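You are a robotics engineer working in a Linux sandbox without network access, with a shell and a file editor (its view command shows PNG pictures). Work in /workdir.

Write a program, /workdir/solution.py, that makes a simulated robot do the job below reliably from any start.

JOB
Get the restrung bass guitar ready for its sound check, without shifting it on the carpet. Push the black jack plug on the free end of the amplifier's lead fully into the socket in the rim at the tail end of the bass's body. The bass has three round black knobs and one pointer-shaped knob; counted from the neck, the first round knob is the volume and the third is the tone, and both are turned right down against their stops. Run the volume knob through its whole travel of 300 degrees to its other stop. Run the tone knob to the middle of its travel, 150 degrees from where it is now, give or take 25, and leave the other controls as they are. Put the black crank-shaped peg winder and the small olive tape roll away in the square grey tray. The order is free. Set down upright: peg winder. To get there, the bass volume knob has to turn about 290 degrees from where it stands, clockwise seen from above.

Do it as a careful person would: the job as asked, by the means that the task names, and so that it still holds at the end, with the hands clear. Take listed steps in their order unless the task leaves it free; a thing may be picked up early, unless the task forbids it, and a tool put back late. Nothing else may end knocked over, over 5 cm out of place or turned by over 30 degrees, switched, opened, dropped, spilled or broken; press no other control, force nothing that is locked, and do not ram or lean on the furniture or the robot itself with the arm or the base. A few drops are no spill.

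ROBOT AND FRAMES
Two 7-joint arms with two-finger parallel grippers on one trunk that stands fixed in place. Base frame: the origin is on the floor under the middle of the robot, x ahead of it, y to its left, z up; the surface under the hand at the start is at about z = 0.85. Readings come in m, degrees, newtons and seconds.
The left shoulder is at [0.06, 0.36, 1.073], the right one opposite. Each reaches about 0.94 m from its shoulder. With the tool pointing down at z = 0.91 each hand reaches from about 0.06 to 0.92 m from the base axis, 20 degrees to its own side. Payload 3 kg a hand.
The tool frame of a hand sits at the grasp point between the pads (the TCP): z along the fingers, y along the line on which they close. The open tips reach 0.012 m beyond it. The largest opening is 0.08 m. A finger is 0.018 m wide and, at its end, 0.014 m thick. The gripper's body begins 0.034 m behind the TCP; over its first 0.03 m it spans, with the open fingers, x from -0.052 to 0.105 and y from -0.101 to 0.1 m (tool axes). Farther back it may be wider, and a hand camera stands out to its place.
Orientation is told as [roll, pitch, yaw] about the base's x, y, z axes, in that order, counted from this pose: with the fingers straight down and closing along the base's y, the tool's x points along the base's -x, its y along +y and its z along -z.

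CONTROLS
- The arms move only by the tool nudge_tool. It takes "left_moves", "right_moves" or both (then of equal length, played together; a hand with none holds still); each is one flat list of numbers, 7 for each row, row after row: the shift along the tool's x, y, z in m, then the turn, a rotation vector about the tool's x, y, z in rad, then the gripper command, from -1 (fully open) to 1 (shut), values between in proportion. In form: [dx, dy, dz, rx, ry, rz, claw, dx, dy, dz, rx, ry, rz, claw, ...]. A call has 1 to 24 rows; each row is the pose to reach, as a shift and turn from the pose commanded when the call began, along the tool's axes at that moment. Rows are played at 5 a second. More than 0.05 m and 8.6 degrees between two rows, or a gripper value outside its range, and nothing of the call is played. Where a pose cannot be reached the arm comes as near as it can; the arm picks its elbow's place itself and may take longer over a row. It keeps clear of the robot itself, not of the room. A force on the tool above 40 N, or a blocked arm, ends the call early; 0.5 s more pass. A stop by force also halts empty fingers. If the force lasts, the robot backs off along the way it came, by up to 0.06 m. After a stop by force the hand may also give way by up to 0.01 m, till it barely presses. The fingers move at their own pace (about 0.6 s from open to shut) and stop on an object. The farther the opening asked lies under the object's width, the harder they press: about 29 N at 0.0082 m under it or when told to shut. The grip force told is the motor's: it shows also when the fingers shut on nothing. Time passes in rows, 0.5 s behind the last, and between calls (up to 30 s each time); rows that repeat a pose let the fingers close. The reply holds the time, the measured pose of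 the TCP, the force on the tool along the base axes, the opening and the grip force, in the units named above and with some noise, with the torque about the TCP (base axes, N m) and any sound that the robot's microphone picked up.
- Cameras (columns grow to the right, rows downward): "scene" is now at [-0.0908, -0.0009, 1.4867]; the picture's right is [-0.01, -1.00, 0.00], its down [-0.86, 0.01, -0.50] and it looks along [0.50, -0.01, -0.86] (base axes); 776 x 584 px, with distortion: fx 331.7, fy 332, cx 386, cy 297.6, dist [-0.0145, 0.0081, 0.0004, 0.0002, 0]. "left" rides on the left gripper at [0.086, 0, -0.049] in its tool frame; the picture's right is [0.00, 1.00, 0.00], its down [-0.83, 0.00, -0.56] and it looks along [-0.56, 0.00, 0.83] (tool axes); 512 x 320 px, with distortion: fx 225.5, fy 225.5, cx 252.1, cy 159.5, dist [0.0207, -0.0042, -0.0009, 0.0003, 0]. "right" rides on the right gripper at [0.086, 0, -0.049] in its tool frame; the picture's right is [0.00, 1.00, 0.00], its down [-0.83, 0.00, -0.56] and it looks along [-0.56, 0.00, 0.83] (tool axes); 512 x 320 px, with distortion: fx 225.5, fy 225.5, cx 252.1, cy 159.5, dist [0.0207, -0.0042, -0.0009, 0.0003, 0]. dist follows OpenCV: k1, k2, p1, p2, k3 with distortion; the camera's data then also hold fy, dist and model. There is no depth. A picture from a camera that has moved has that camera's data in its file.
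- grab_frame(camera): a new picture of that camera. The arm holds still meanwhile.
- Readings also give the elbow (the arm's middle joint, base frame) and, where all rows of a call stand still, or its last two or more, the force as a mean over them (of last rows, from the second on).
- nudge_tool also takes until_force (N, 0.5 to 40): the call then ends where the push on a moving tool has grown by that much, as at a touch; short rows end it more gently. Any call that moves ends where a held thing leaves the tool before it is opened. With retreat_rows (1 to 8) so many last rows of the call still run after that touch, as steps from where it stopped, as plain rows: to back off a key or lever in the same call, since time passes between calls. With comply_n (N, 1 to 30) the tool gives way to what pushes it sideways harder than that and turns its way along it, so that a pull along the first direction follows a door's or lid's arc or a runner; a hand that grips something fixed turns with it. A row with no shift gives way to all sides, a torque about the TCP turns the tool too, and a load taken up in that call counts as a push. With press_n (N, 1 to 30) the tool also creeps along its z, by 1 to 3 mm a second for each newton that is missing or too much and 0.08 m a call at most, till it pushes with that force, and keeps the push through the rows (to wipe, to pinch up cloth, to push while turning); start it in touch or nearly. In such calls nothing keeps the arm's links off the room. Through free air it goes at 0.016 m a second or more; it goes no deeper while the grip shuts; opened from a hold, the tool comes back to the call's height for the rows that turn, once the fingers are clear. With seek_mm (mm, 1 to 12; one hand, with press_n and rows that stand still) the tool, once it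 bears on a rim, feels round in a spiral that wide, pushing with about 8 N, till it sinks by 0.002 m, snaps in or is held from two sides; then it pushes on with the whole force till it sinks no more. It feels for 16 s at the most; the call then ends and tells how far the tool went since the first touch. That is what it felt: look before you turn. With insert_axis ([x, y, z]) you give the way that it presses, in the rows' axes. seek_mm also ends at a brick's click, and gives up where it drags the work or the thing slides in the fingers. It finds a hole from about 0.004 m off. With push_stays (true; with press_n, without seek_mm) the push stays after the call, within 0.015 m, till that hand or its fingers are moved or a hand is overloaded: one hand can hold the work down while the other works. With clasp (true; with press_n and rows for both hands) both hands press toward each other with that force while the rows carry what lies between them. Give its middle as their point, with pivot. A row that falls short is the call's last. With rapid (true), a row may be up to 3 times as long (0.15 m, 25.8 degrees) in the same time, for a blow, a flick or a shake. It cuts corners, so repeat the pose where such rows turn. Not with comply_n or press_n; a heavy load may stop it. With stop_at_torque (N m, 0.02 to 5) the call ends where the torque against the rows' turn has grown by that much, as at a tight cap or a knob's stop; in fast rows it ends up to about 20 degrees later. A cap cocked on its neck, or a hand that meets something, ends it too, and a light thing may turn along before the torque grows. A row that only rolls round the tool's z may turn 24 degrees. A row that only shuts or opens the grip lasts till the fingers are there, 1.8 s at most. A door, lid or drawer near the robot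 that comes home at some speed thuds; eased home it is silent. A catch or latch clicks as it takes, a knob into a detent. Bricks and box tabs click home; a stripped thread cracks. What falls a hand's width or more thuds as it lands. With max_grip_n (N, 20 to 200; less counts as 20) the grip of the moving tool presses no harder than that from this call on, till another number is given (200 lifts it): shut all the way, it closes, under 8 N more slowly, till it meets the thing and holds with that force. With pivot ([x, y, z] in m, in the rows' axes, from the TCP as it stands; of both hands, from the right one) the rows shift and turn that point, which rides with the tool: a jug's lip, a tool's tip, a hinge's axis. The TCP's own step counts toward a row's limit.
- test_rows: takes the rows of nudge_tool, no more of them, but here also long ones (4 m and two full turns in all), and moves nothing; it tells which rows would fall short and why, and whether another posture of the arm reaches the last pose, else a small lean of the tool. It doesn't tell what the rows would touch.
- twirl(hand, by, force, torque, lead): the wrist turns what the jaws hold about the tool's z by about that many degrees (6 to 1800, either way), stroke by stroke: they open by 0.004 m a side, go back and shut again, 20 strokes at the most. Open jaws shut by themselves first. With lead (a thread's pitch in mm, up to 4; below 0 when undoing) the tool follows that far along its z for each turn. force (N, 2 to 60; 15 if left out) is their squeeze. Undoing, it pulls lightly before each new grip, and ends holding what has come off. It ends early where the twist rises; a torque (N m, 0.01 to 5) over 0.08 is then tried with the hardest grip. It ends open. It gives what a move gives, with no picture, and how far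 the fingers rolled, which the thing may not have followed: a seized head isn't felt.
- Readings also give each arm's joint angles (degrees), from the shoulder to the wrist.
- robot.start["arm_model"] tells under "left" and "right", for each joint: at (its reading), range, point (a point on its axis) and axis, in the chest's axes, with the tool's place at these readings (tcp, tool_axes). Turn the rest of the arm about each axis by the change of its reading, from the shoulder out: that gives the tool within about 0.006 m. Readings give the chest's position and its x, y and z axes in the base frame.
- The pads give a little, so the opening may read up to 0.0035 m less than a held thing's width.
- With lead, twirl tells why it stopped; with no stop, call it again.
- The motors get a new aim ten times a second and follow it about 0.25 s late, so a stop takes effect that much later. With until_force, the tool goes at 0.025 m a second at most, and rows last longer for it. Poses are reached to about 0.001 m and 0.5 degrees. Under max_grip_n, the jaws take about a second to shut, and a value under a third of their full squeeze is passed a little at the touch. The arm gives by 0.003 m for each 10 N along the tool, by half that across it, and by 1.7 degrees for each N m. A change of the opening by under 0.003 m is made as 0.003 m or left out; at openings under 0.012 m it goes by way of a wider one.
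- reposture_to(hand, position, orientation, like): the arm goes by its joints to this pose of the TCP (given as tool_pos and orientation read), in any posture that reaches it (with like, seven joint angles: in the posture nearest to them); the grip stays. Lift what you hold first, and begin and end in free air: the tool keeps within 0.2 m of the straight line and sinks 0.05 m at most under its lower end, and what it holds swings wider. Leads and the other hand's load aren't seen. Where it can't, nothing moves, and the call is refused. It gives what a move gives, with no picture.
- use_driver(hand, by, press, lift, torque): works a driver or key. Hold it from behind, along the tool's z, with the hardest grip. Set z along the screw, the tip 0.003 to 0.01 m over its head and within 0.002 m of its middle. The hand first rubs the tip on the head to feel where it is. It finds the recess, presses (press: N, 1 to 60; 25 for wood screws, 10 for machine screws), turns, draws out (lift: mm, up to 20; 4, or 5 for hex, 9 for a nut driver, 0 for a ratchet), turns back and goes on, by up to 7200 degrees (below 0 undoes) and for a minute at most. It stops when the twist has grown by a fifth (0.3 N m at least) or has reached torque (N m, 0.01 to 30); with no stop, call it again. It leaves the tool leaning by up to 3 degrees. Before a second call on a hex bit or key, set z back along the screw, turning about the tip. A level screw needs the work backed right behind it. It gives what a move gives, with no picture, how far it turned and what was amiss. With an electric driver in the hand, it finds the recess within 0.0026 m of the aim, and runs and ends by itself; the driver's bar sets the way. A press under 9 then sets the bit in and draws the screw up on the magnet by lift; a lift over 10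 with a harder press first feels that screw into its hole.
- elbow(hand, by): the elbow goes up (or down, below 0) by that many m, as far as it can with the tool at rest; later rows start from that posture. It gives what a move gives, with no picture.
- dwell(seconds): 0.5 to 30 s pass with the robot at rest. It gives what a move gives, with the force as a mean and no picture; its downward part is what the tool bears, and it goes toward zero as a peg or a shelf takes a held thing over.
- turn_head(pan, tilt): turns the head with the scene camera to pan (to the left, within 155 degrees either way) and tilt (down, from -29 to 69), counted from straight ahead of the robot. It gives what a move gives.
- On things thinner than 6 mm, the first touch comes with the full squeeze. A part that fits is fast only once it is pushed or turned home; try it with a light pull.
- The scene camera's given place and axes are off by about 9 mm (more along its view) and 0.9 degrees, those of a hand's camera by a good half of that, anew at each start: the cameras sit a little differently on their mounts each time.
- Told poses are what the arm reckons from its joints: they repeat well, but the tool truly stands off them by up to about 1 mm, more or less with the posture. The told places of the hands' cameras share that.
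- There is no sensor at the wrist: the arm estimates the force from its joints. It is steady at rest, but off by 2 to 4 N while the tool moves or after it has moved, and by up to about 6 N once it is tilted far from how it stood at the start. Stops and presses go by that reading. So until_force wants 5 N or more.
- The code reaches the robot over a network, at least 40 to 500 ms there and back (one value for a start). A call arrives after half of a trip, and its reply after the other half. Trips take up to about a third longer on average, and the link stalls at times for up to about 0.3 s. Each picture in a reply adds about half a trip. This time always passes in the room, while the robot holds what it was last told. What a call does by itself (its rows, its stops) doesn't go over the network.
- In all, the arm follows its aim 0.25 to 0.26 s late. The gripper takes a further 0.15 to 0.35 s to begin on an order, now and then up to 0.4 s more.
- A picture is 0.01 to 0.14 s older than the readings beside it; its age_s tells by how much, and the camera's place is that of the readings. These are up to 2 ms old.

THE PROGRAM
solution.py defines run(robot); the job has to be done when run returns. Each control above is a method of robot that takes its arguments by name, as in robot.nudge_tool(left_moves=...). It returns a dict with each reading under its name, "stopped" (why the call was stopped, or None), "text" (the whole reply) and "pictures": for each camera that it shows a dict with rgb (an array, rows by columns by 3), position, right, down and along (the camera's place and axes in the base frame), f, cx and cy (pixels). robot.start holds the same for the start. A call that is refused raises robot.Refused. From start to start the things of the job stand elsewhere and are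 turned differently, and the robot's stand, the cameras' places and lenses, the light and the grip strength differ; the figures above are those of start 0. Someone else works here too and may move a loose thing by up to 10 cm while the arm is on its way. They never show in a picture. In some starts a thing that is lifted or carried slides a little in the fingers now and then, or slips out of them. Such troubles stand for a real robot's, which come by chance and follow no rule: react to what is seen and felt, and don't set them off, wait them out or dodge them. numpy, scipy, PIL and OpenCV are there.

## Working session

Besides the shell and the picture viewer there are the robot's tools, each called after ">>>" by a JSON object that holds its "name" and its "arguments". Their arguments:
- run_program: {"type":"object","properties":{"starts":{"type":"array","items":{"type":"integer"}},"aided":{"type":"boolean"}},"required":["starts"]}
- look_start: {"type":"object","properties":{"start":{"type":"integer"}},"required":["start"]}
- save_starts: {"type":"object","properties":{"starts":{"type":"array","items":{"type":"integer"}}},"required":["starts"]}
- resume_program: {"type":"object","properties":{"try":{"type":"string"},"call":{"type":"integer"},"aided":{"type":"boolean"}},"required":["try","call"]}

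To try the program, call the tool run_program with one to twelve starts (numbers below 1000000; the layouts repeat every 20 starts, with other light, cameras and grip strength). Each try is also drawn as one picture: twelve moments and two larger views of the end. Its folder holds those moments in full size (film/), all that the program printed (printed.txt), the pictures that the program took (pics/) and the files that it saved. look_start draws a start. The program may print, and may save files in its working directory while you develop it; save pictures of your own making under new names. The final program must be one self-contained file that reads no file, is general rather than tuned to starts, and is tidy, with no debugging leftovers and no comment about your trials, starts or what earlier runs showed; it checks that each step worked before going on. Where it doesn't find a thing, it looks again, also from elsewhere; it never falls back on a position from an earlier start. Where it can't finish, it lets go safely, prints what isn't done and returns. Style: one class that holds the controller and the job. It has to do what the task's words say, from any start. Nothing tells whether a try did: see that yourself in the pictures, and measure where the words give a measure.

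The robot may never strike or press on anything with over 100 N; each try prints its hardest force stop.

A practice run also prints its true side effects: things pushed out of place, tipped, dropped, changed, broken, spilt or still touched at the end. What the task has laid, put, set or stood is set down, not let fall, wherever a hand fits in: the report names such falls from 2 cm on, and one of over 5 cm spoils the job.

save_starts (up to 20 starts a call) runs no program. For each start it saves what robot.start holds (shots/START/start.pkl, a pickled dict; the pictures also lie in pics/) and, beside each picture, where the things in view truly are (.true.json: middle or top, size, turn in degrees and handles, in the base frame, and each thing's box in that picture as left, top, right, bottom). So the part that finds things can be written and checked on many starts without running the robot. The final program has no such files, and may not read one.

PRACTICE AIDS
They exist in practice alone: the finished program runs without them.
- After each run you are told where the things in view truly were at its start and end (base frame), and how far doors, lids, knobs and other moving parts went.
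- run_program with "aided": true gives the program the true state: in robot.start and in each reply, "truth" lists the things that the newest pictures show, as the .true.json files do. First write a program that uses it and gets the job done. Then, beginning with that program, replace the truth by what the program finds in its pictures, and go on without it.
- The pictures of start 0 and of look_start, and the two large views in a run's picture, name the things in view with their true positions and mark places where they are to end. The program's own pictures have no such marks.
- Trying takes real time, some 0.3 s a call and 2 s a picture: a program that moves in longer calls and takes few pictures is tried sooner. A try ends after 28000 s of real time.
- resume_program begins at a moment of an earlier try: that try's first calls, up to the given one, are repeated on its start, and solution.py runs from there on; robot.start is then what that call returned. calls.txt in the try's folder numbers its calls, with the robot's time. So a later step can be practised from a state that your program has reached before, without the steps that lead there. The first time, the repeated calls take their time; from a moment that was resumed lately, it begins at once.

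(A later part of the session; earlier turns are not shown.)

View /tmp/m0.png

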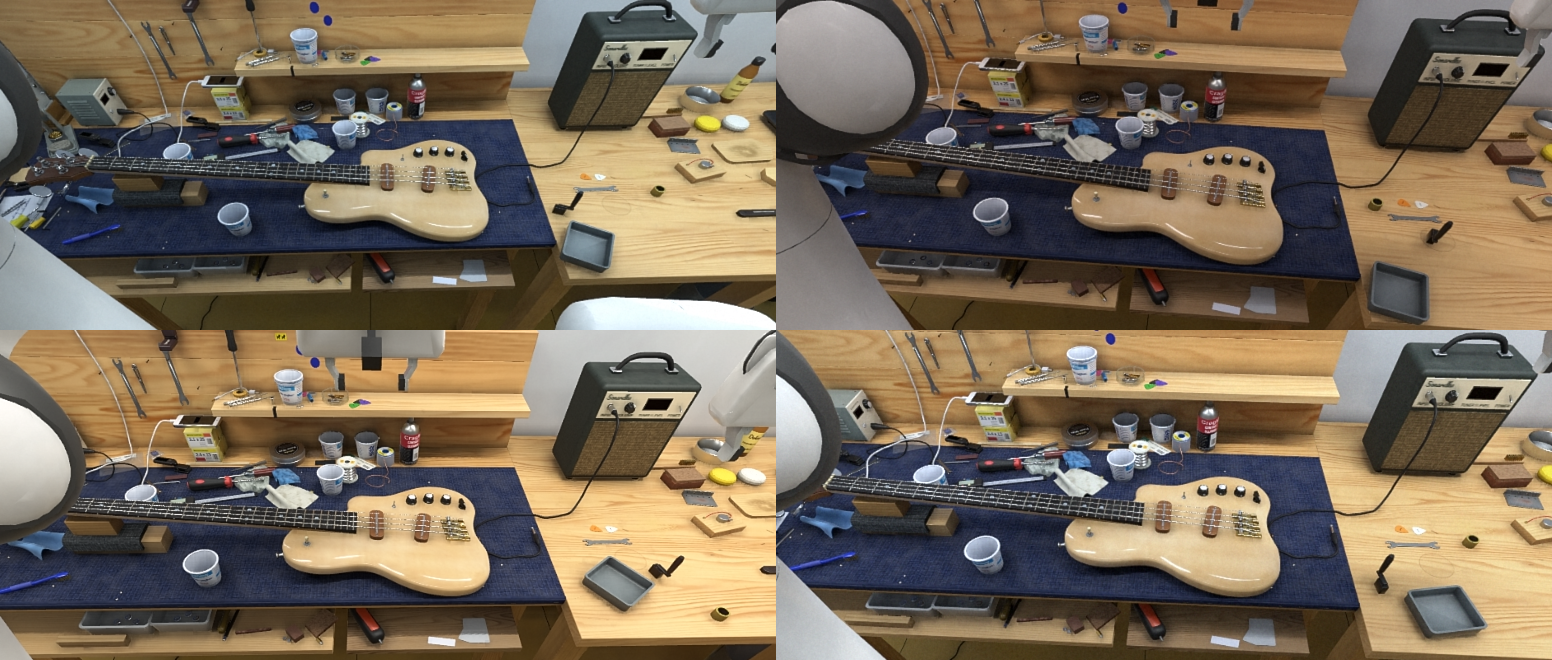

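View /tmp/m1.png

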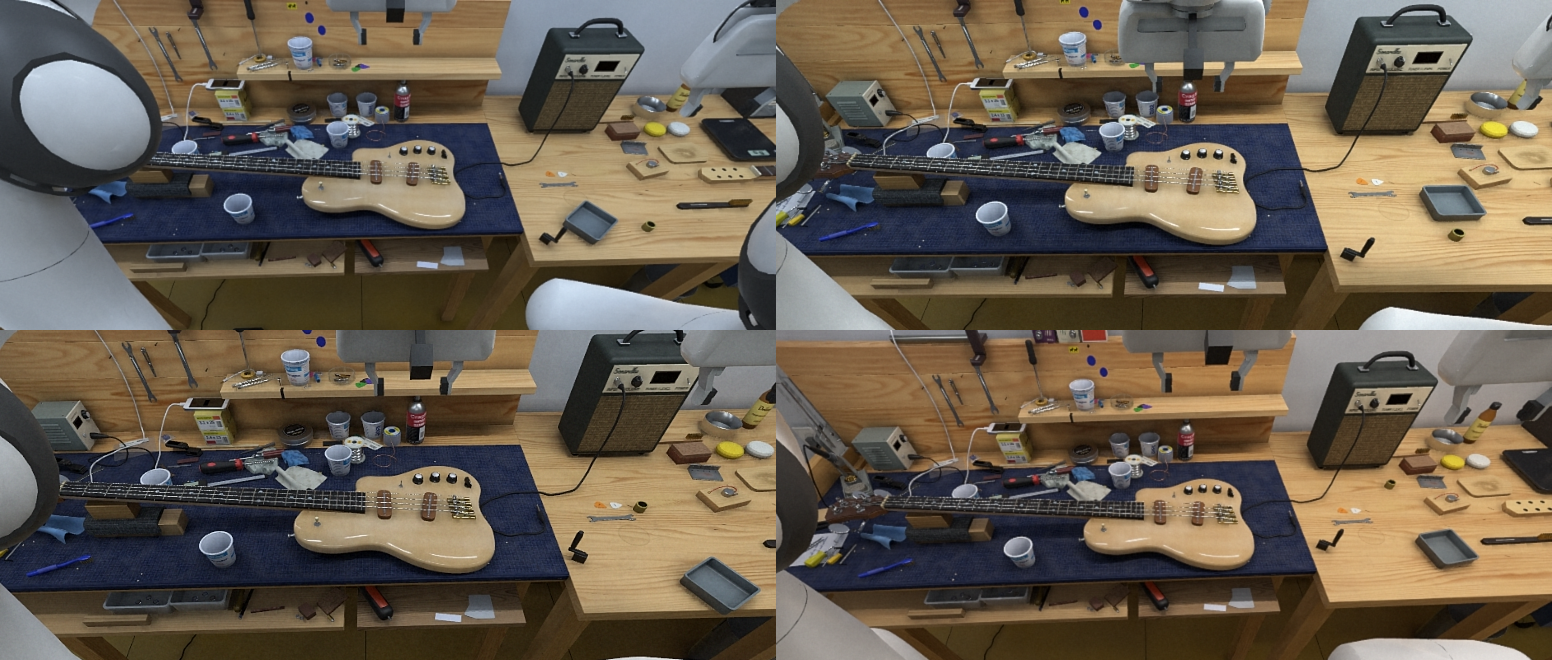

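View /tmp/m2.png

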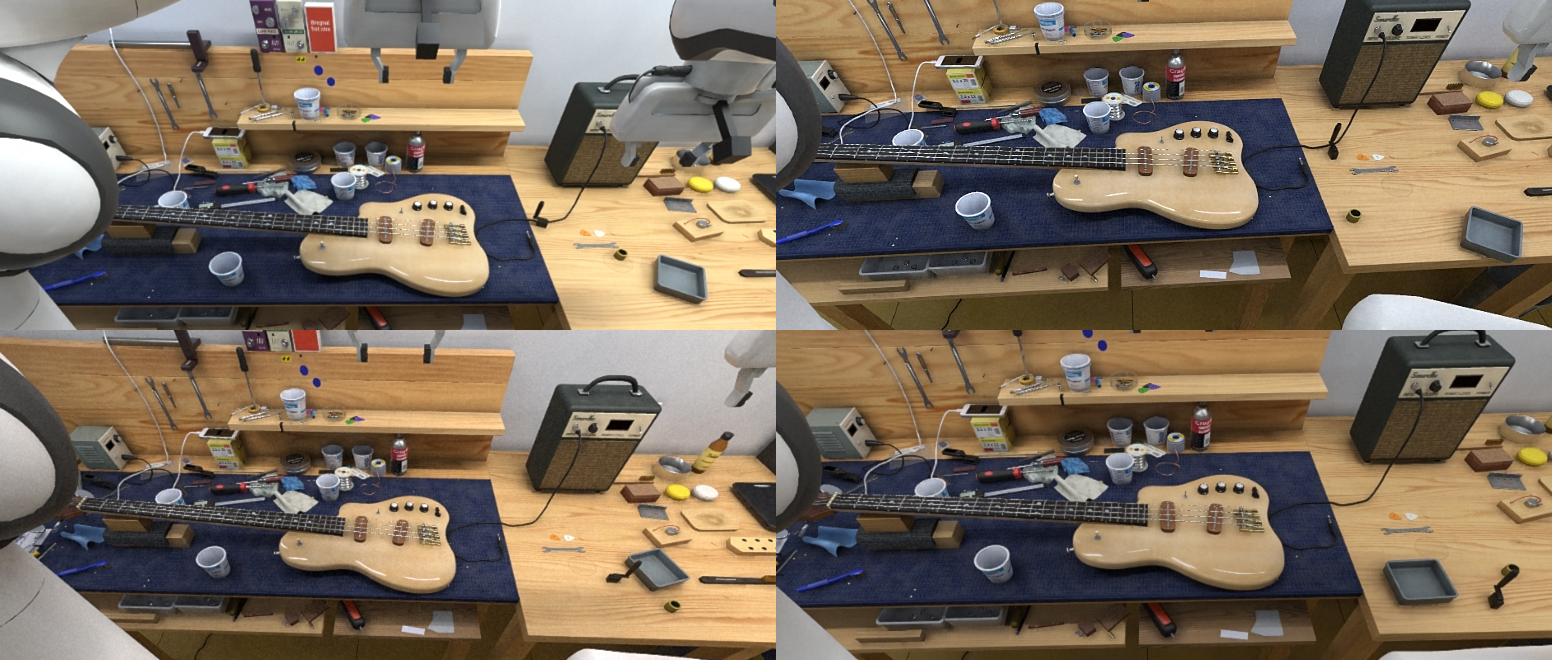

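View /tmp/m3.png

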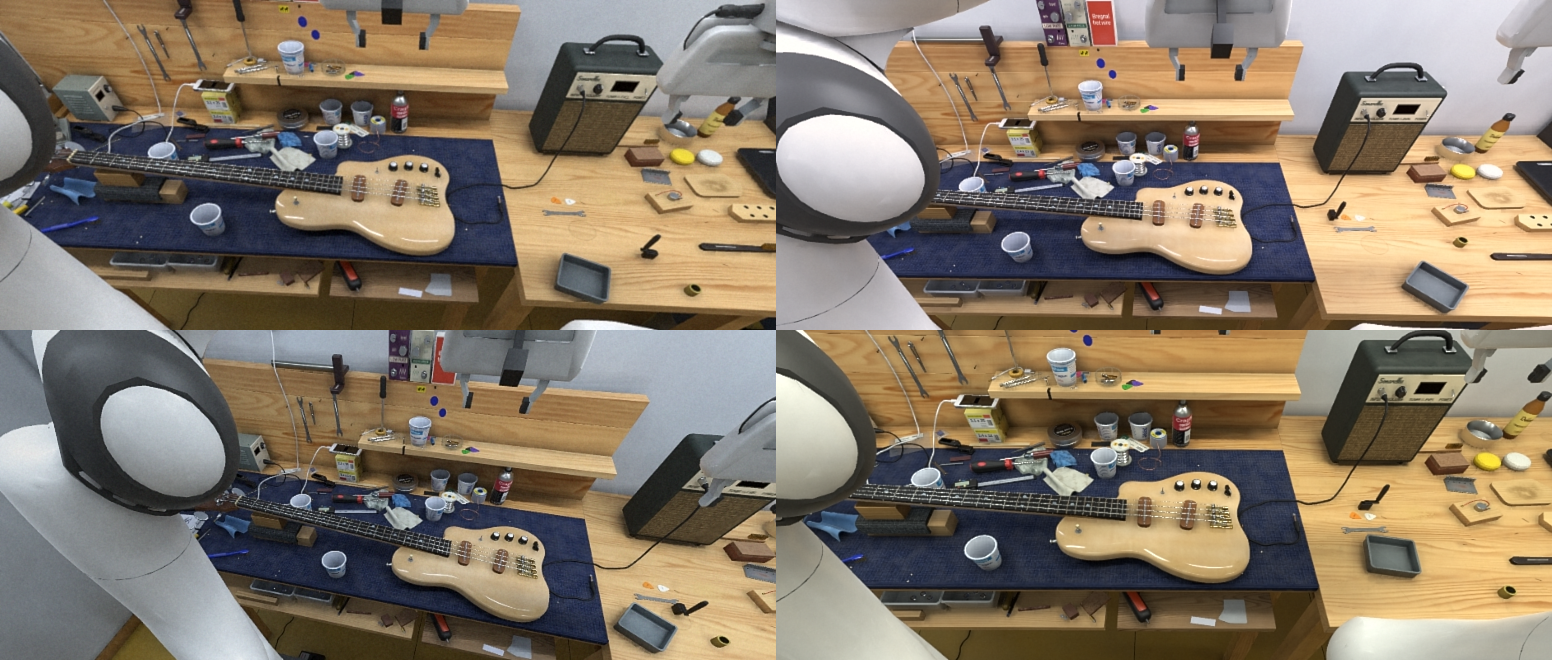

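View /tmp/m4.png

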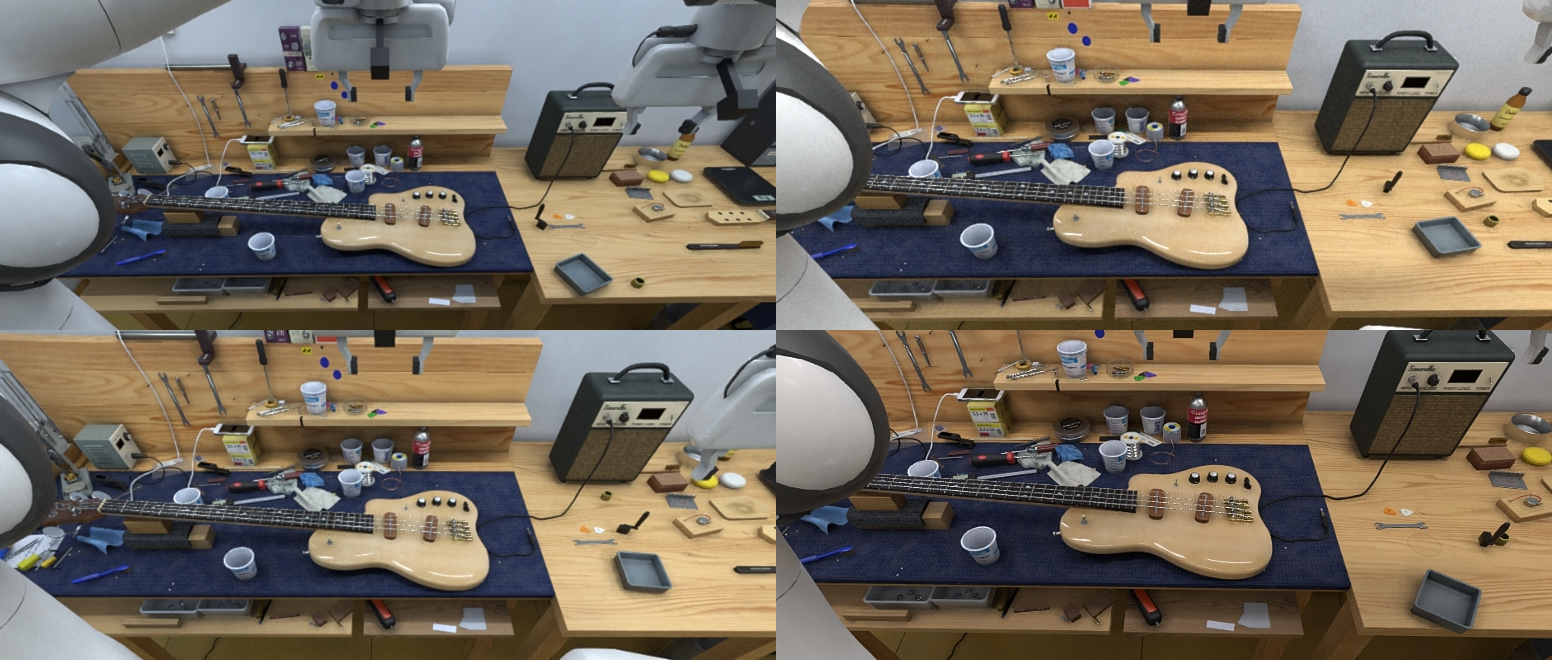

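```bash
cd /workdir; mkdir -p dev; cat > dev/base.py <<'EOF'
import numpy as np, time, os, pickle
from scipy.spatial.transform import Rotation as Rot
R0=np.diag([-1.,1,-1])
def ori(roll=0,pitch=0,yaw=0):
    return Rot.from_euler('xyz',[roll,pitch,yaw],degrees=True).as_matrix()@R0
class H:
    def __init__(s,robot):
        s.r=robot; s.last=robot.start; s.claw={'left':-1,'right':-1}; s.n=0
    def pose(s,h='right'):
        return np.array(s.last[h+'_tool_pos']), ori(*s.last[h+'_orientation'])
    def show(s,tag,h='right'):
        d=s.last
        print(tag,'t',d['clock'],d[h+'_tool_pos'],d[h+'_orientation'],'F',d[h+'_contact_force'],'M',d[h+'_moment'],'gap',d[h+'_finger_gap'],d[h+'_grasp_force'],'q',d[h+'_joint angles'],'stop',d['stopped'],list(d.get('pictures',{})))
    def go(s,p,R=None,h='right',claw=None,step=0.045,turn=8,hold=0,**kw):
        for _ in range(6):
            p0,Rc=s.pose(h)
            Rt=Rc if R is None else R
            d=Rc.T@(np.array(p)-p0); w=Rot.from_matrix(Rc.T@Rt).as_rotvec()
            n=max(1,int(np.ceil(max(np.linalg.norm(d)/step,np.degrees(np.linalg.norm(w))/turn))))
            if claw is not None: s.claw[h]=claw
            rows=[]
            m=min(n,24-hold)
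            for i in list(range(1,m+1))+[m]*hold:
                rows+=list(d*i/n)+list(w*i/n)+[s.claw[h]]
            s.last=s.r.nudge_tool(**{h+'_moves':[float(x) for x in rows]},**kw)
            if m==n or s.last['stopped']: break
        return s.last
    def grab(s,cam,name=None):
        t=time.time()
        r=s.r.grab_frame(camera=cam)
        s.last={**s.last,**r}
        pic=r['pictures'][cam]
        if name: pickle.dump(dict(pic=pic,read={k:v for k,v in r.items() if k!='pictures'}),open(name+'.pkl','wb'))
        return pic
    def truth(s,name):
        return [t for t in s.r.start['truth'] if t['name']==name and 'centre' in t][0]
EOF
cat dev/base.py > solution.py; cat >> solution.py <<'EOF'
def run(robot):
    h=H(robot)
    print(os.getcwd(), os.listdir('.'))
    print(type(robot.start['truth']), robot.start['truth'])
    t=time.time()
    h.go([0.60,-0.36,1.05],ori(0,0,90)); h.show('a'); print(time.time()-t); print(h.last['text']); print(h.last.keys())
    h.grab('right','a'); print(time.time()-t)
    h.go([0.60,-0.33,0.93],ori(0,0,90)); h.show('b'); h.grab('right','b')
    h.go([0.60,-0.33,0.93],ori(20,0,90)); h.show('b2'); h.grab('right','b2')
    h.go([0.60,-0.33,0.92],ori(0,-20,90)); h.show('c'); h.grab('right','c')
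    h.go([0.58,-0.40,0.95],ori(0,0,0)); h.show('d'); h.grab('right','d')
    h.go([0.58,-0.40,0.89],ori(0,0,0)); h.show('e'); h.grab('right','e')
    h.go([0.58,-0.40,0.98],ori(0,0,0)); 
    h.go([0.48,-0.457,0.96],ori(0,0,0)); h.show('f'); h.grab('right','f')
    h.go([0.38,-0.478,0.97],ori(0,0,0)); h.show('g'); h.grab('right','g')
    h.go([0.55,-0.729,0.97],ori(0,0,0)); 
    h.go([0.55,-0.729,0.91],ori(0,0,0)); h.show('h'); h.grab('right','h')
    h.go([0.55,-0.6,1.05],ori(0,0,0)); 
    h.go([0.66,-0.187,1.0],ori(0,0,0)); h.show('i'); h.grab('right','i')
    h.go([0.684,-0.187,0.94],ori(0,0,0)); h.show('j'); h.grab('right','j')
    h.grab('scene','k')
    print(time.time()-t)
EOF
```

```text
(no output)
```

>>> {"name": "run_program", "arguments": {"starts": [0], "aided": true}}

```text
start 0: the program ran to its end; ended at 34 s after 26 calls; force stops 0; side effects: none; picture: runs/002_start0/film.png
truly, at the start (base frame, m): black jack plug middle [0.583, -0.4, 0.856], turned -90.0 degrees; bass guitar middle [0.566, 0.244, 0.911], turned 38.0 degrees; bass volume knob middle [0.675, -0.101, 0.904], turned to 0.0 degrees (shut 0.0, open 300.0); bass tone knob middle [0.684, -0.187, 0.898], turned to 0.0 degrees (shut 0.0, open 300.0); peg winder middle [0.498, -0.457, 0.887], turned -111.0 degrees; grey tray top [0.38, -0.478, 0.854], turned -26.0 degrees; olive masking tape roll middle [0.561, -0.729, 0.859], turned 15.0 degrees; grey tray middle [0.38, -0.478, 0.862], turned -26.0 degrees
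truly, at the end (base frame, m): black jack plug middle [0.583, -0.4, 0.856], turned -90.0 degrees; bass guitar middle [0.566, 0.244, 0.911], turned 38.0 degrees; bass volume knob middle [0.675, -0.101, 0.904], turned to 0.0 degrees (shut 0.0, open 300.0); bass tone knob middle [0.684, -0.187, 0.898], turned to 0.0 degrees (shut 0.0, open 300.0); peg winder middle [0.498, -0.457, 0.887], turned -111.0 degrees; grey tray top [0.38, -0.478, 0.854], turned -26.0 degrees; bass boost knob middle [0.684, -0.144, 0.901], turned to 20.0 degrees (shut 0.0, open 300.0); filter pointer knob middle [0.668, -0.225, 0.894], turned to 135.0 degrees (shut 0.0, open 150.0); instrument lead middle [0.654, -0.419, 0.886]; copper desoldering braid middle [0.843, -0.029, 0.853]; contact cleaner can middle [0.929, -0.114, 0.907], turned -70.0 degrees; desoldering wick spool middle [0.924, -0.046, 0.867], turned 40.0 degrees; solder spool middle [0.836, 0.058, 0.874], turned -10.0 degrees; yoghurt cup middle [0.791, 0.099, 0.877], turned -15.0 degrees; purple guitar pick middle [0.943, 0.008, 1.007], turned -90.0 degrees; empty string packet middle [0.925, 0.03, 0.85], its own corners [[0.946, 0.08, 0.85], [0.88, 0.0, 0.85], [0.905, -0.021, 0.85], [0.971, 0.059, 0.85]], 100% lying open
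truly, parts that move: bass volume knob turns from 0 (shut) to 300 (open) degrees: 0 at the start, 0 to 0 on the way, 0 at the end; bass tone knob turns from 0 (shut) to 300 (open) degrees: 0 at the start, 0 to 0 on the way, 0 at the end; filter pointer knob turns from 0 (shut) to 150 (open) degrees: 135 at the start, 135 to 135 on the way, 135 at the end; bass boost knob turns from 0 (shut) to 300 (open) degrees: 20 at the start, 20 to 20 on the way, 20 at the end; amplifier volume knob turns from 0 (shut) to 300 (open) degrees: 0 at the start, 0 to 0 on the way, 0 at the end; preamp switch turns from -22 (shut) to 22 (open) degrees: 22 at the start, 22 to 22 on the way, 22 at the end
right_joint angles: [16.8, 0.1, -16.7, 121.6, -0.2, 58.6, -90.0]
right_elbow: [0.143, -0.36, 1.3891]
right joints allow a turn about the tool's z of: [200.0, -110.0]
chest position: [0.0, -0.0002, 1.073]
chest axes: [[1.0, 0.0001, 0.0003], [-0.0001, 1.0, 0.0001], [-0.0003, -0.0001, 1.0]]
head pan, tilt: [-0.6, 59.9]
dict_keys(['stopped', 'text', 'clock', 'left_tool_pos', 'left_orientation', 'left_contact_force', 'left_moment', 'left_finger_gap', 'left_grasp_force', 'left_joint angles', 'left_elbow', 'right_tool_pos', 'right_orientation', 'right_contact_force', 'right_moment', 'right_finger_gap', 'right_grasp_force', 'right_joint angles', 'right_elbow', "right joints allow a turn about the tool's z of", 'chest position', 'chest axes', 'head pan, tilt', 'truth', 'pictures'])
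4.79435396194458
b t 5.2 [0.6006, -0.3297, 0.93] [-0.3, -0.3, 89.8] F [2.6, 0.2, 0.4] M [-0.11, 0.27, 0.05] gap 0.0799 0.1 q [17.2, 10.4, -14.1, 128.4, 4.3, 41.2, -89.7] stop None []
b2 t 7.4 [0.5993, -0.3301, 0.9299] [20.1, 0.0, 90.0] F [1.7, -0.7, -0.3] M [-0.1, 0.11, -0.11] gap 0.0799 0.0 q [15.2, 20.2, -13.3, 111.1, 5.6, 69.5, -91.0] stop None []
c t 9.7 [0.6002, -0.3295, 0.9196] [0.0, -19.9, 89.9] F [-0.2, 0.0, -0.5] M [0.21, -0.03, 0.18] gap 0.0799 0.0 q [7.7, 12.3, -8.8, 127.2, 31.4, 45.4, -114.1] stop None []
d t 13.6 [0.5801, -0.4003, 0.9499] [0.1, -0.2, 0.0] F [1.5, 1.4, -0.3] M [-0.12, 0.21, -0.04] gap 0.0799 0.0 q [15.6, 5.5, -20.1, 131.7, 2.9, 43.1, -6.5] stop None []
e t 15.7 [0.5799, -0.3999, 0.8902] [0.2, 0.2, 0.2] F [-0.2, 0.7, 0.8] M [0.04, -0.16, -0.03] gap 0.0799 0.1 q [18.2, 13.1, -22.2, 132.9, 8.7, 35.5, -10.8] stop None []
f t 19.1 [0.4799, -0.4576, 0.9599] [0.0, 0.0, 0.2] F [1.1, 0.7, 0.3] M [-0.01, 0.12, 0.06] gap 0.0799 0.0 q [13.6, -11.3, -27.2, 148.3, -7.6, 42.0, -7.7] stop None []
g t 21.3 [0.3808, -0.4777, 0.9688] [0.0, 0.0, 0.2] F [-0.1, -0.6, -1.0] M [0.14, -0.08, 0.16] gap 0.0799 0.0 q [3.9, -30.7, -26.5, 162.8, -18.3, 46.7, -6.8] stop None []
h t 25.6 [0.5504, -0.729, 0.9109] [0.2, 0.1, -0.1] F [0.1, -0.9, 1.2] M [0.01, -0.08, 0.0] gap 0.0799 0.0 q [-2.6, 27.8, -36.8, 111.9, 22.4, 47.6, -51.5] stop None []
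i t 31.1 [0.6587, -0.187, 1.0015] [-0.1, -0.3, 0.1] F [2.6, -0.7, 0.4] M [0.06, 0.23, -0.04] gap 0.0799 0.2 q [35.7, 17.7, -21.2, 107.0, 7.3, 56.5, 11.3] stop None []
j t 33.0 [0.6842, -0.1864, 0.9404] [0.1, 0.2, 0.2] F [-0.4, -0.4, 0.2] M [-0.01, -0.01, -0.08] gap 0.0799 0.1 q [32.8, 26.6, -19.3, 103.3, 10.9, 52.1, 8.4] stop None []
44.26883316040039
```

```bash
cd /workdir; ls -R runs/002_start0 | head -80; head -c 2500 runs/002_start0/printed.txt; cat runs/002_start0/calls.txt | cut -c1-200 | head
```

```text
runs/002_start0:
a.pkl
b.pkl
b2.pkl
c.pkl
calls.txt
d.pkl
e.pkl
f.pkl
film
film.png
g.pkl
h.pkl
i.pkl
j.pkl
k.pkl
pics
printed.txt
solution.py

runs/002_start0/film:
00_0s.png
01_5s.png
02_5s.png
03_14s.png
04_19s.png
05_19s.png
06_24s.png
07_24s.png
08_31s.png
09_34s.png
10_34s.png
11_34s.png

runs/002_start0/pics:
000_left.json
000_left.png
000_right.json
000_right.png
000_scene.json
000_scene.png
002_right.json
002_right.png
005_right.json
005_right.png
007_right.json
007_right.png
009_right.json
009_right.png
012_right.json
012_right.png
014_right.json
014_right.png
018_right.json
018_right.png
020_right.json
020_right.png
024_right.json
024_right.png
028_right.json
028_right.png
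030_right.json
030_right.png
031_scene.json
031_scene.png
/workdir/runs/002_start0 ['.link', 'solution.py', 'printed.txt', 'pics']
<class 'list'> [{'name': 'black jack plug', 'centre': [0.583, -0.4, 0.856], 'size': [0.012, 0.012, 0.034], 'yaw': -90.0, 'tilt': 90, 'foot_top_z': [0.85, 0.863]}, {'name': 'bass guitar', 'centre': [0.566, 0.244, 0.911], 'size': [0.812, 0.06, 0.956], 'yaw': 38.0, 'tilt': 93, 'foot_top_z': [0.834, 0.988]}, {'name': 'bass volume knob', 'centre': [0.675, -0.101, 0.904], 'handles': [[0.675, -0.102, 0.906]], 'moves': 'turns', 'axis': [0.0, 0.08, -1.0], 'pivot': [0.675, -0.101, 0.897], 'now': 0.0, 'shut_open': [0.0, 300.0]}, {'name': 'bass tone knob', 'centre': [0.684, -0.187, 0.898], 'handles': [[0.684, -0.187, 0.899]], 'moves': 'turns', 'axis': [0.0, 0.08, -1.0], 'pivot': [0.684, -0.187, 0.89], 'now': 0.0, 'shut_open': [0.0, 300.0]}, {'name': 'peg winder', 'centre': [0.498, -0.457, 0.887], 'size': [0.044, 0.014, 0.074], 'yaw': -111.0, 'tilt': 0, 'foot_top_z': [0.85, 0.924]}, {'name': 'grey tray', 'top': [0.38, -0.478, 0.854], 'size': [0.104, 0.094], 'yaw': -26.0}, {'name': 'olive masking tape roll', 'centre': [0.561, -0.729, 0.859], 'size': [0.027, 0.027, 0.018], 'yaw': 15.0, 'tilt': 0, 'foot_top_z': [0.85, 0.868]}, {'name': 'grey tray', 'centre': [0.38, -0.478, 0.862], 'size': [0.11, 0.1, 0.025], 'yaw': -26.0, 'tilt': 0, 'foot_top_z': [0.85, 0.875]}]
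a t 3.2 [0.6, -0.36, 1.0505] [0.2, 0.2, 90.2] F [-0.3, -0.4, 0.9] M [0.12, -0.06, -0.09] gap 0.0799 0.0 q [16.8, 0.1, -16.7, 121.6, -0.2, 58.6, -90.0] stop None []
3.292424201965332
clock: 3.2
left_tool_pos: [0.4846, 0.0063, 1.3088]
left_orientation: [0.0, -0.1, 0.0]
left_contact_force: [-0.1, 0.5, 0.5]
left_moment: [-0.03, 0.03, -0.13]
left_finger_gap: 0.0799
left_grasp_force: 0.0
left_joint angles: [30.6, 2.1, 9.5, 80.7, -0.4, 97.1, 40.0]
left_elbow: [0.1331, 0.301, 1.3861]
right_tool_pos: [0.6, -0.36, 1.0505]
right_orientation: [0.2, 0.2, 90.2]
right_contact_force: [-0.3, -0.4, 0.9]
right_moment: [0.12, -0.06, -0.09]
right_finger_gap: 0.0799
right_grasp_force: 0.0
right_joint angles: [16.8, 0.1, -16.7, 121.6, -0.2, 58.6, -90.0]
right_elbow: [0.143, -0.36, 1.3891]
right joints allow a turn about the tool's z of: [200.0, -110.0]
chest position: [0.0, -0.0002, 1.073]
chest axes: [[1.0, 0.0001, 0.0003], [-0.0001, 1.0, 0.0001], [-0.0003, -0.0001, 1.0]]
head pan, tilt: [-0.6, 59.9]
dict_keys(['stopped', 'text', 'clock', 'left_tool_pos', 'left_orientation', 'left_contact_force', 'left_moment', 'left_finger_gap', 'left_grasp_force', 'left_joint an1 3.2 s nudge_tool
2 3.6 s grab_frame
3 5.2 s nudge_tool
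4 5.6 s grab_frame
5 7.4 s nudge_tool
6 7.8 s grab_frame
7 9.7 s nudge_tool
8 10.1 s grab_frame
9 13.6 s nudge_tool
10 14.1 s grab_frame
```

View /workdir/runs/002_start0/film.png

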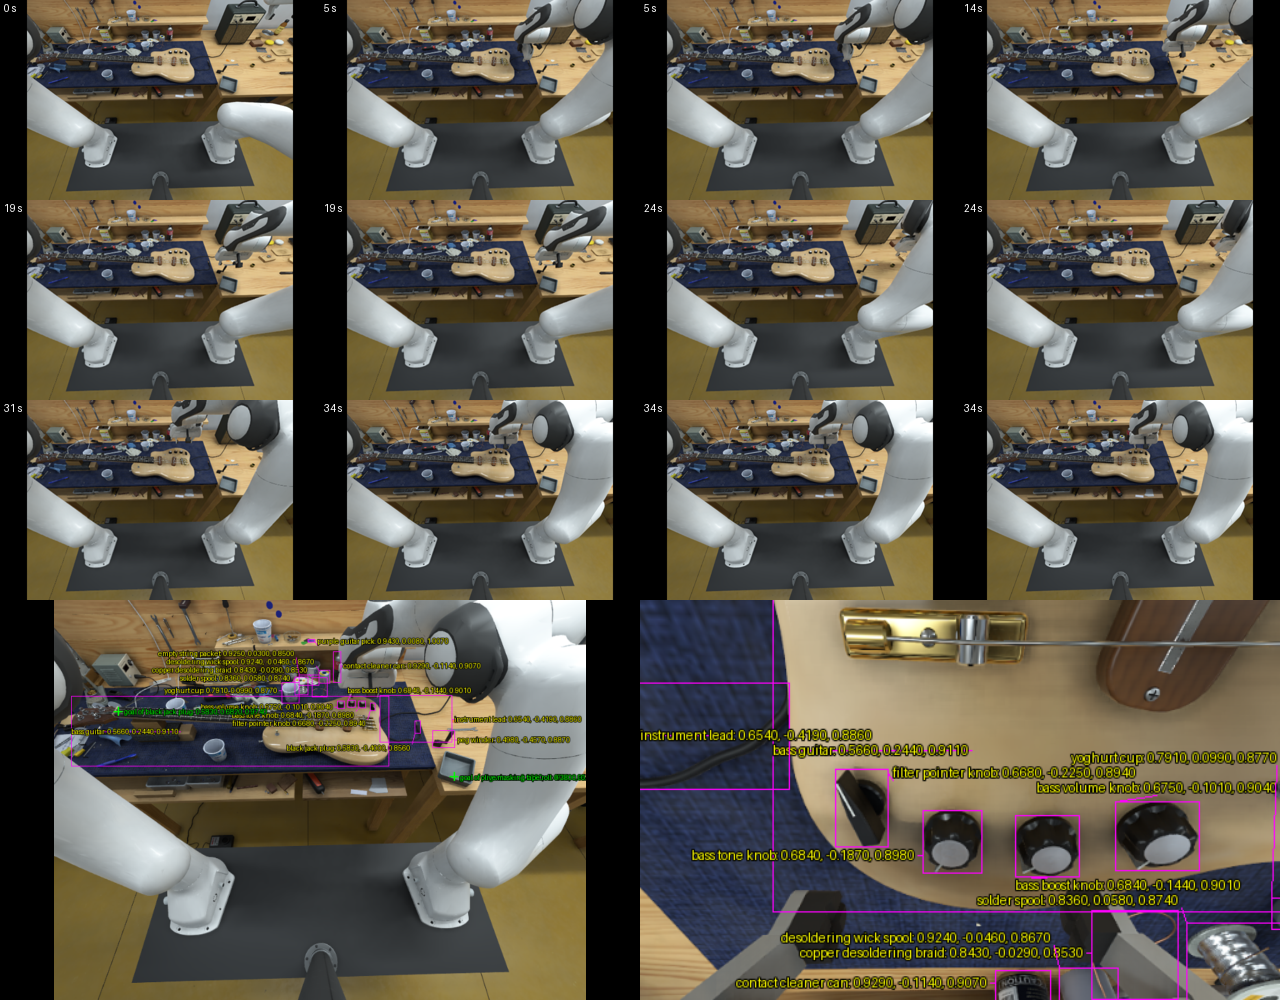

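```bash
cd /workdir; cat > dev/mont.py <<'EOF'
import sys,glob
from PIL import Image, ImageDraw
def mont(files,out,cols=3,scale=1.0,crop=None,label=True):
    ims=[Image.open(f).convert('RGB') if isinstance(f,str) else Image.fromarray(f) for f in files]
    if crop: ims=[i.crop(crop) for i in ims]
    ims=[i.resize((int(i.width*scale),int(i.height*scale)),Image.LANCZOS) for i in ims]
    w=max(i.width for i in ims);h=max(i.height for i in ims)
    im=Image.new('RGB',(w*cols,h*((len(ims)+cols-1)//cols)))
    for k,i in enumerate(ims):
        if label: ImageDraw.Draw(i).text((2,2),'/'.join(files[k].split('/')[-3::2]) if isinstance(files[k],str) else str(k),fill=(255,255,0))
        im.paste(i,((k%cols)*w,(k//cols)*h))
    im.save(out)
if __name__=='__main__':
    mont(sys.argv[4:],sys.argv[1],int(sys.argv[2]),float(sys.argv[3]))
EOF
P=runs/002_start0/pics; python3 dev/mont.py /tmp/a.png 2 1.6 $P/00{2,5,7,9}_right.png; python3 dev/mont.py /tmp/b.png 2 1.6 $P/0{12,14,18,20,24,30}_right.png
```

```text
(no output)
```

View /tmp/a.png

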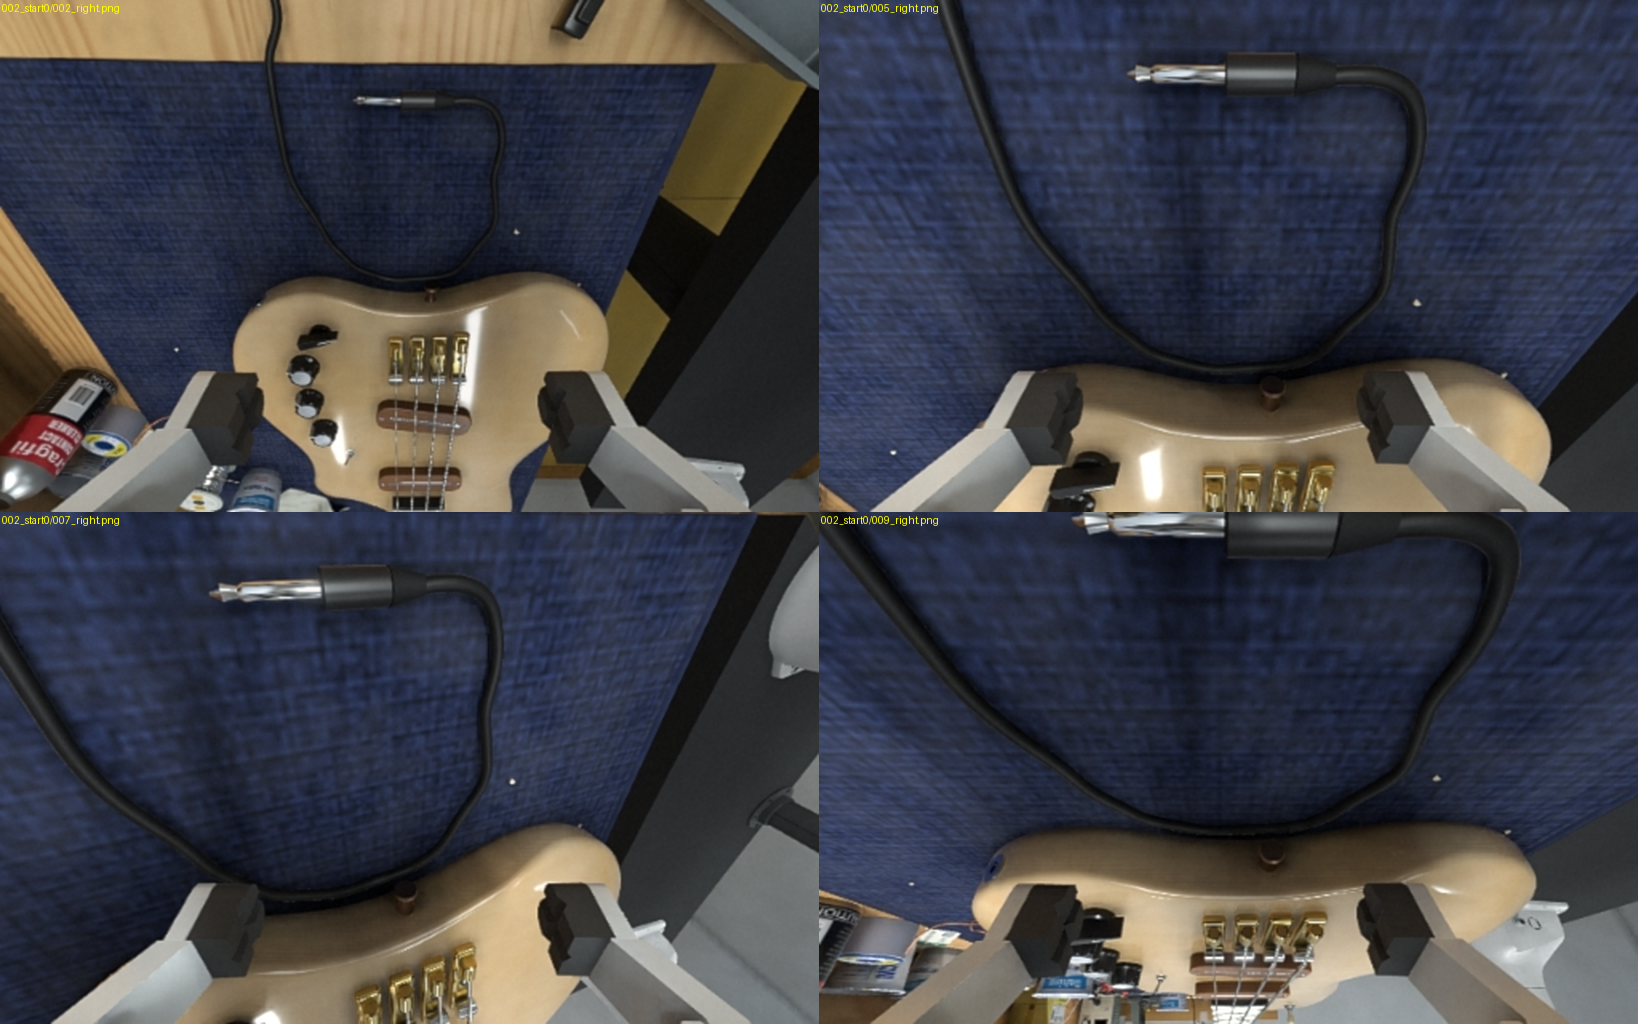

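View /tmp/b.png

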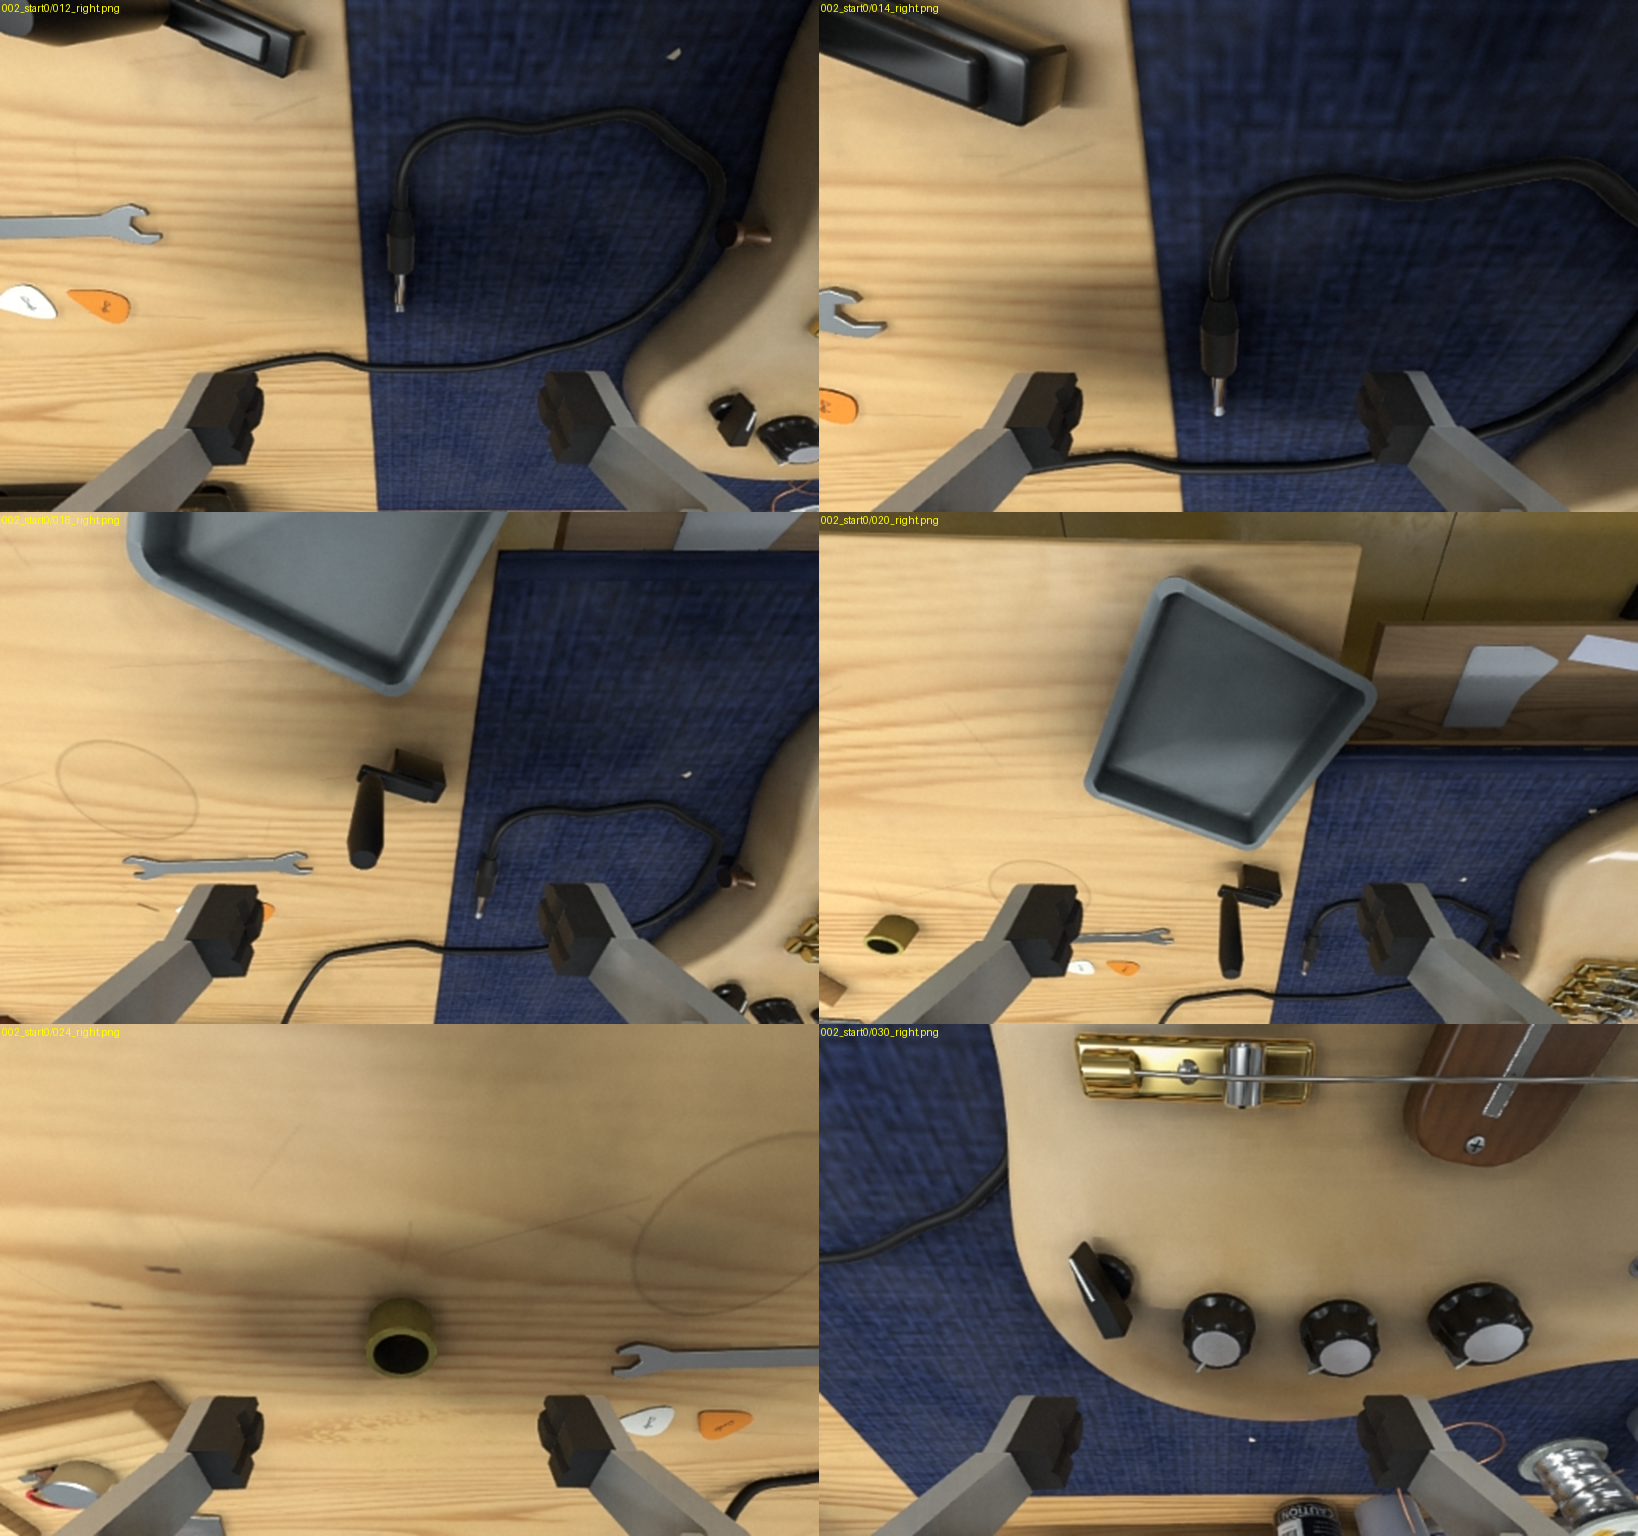

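```bash
cd /workdir; cat dev/base.py > solution.py; cat >> solution.py <<'EOF'
def run(robot):
    h=H(robot)
    h.go([0.66,-0.30,1.05],ori(0,0,90)); h.show('a')
    h.go([0.70,-0.26,1.0],ori(0,0,135)); h.show('a');h.grab('right','a')
    h.go([0.715,-0.27,0.93],ori(0,0,135)); h.show('b'); h.grab('right','b')
    h.go([0.73,-0.285,0.90],ori(0,-15,135)); h.show('c'); h.grab('right','c')
    h.go([0.72,-0.285,0.905],ori(0,-15,120)); h.show('d'); h.grab('right','d')
    h.go([0.70,-0.285,0.905],ori(0,-15,100)); h.show('e'); h.grab('right','e')
    h.go([0.70,-0.285,0.98],ori(0,0,100));
    h.go([0.64,-0.20,0.98],ori(0,0,135)); h.show('f'); h.grab('right','f')
    h.go([0.66,-0.24,1.0],ori(0,0,0)); 
    h.go([0.74,-0.26,0.97],ori(0,0,0)); h.show('g'); h.grab('right','g')
EOF
```

```text
(no output)
```

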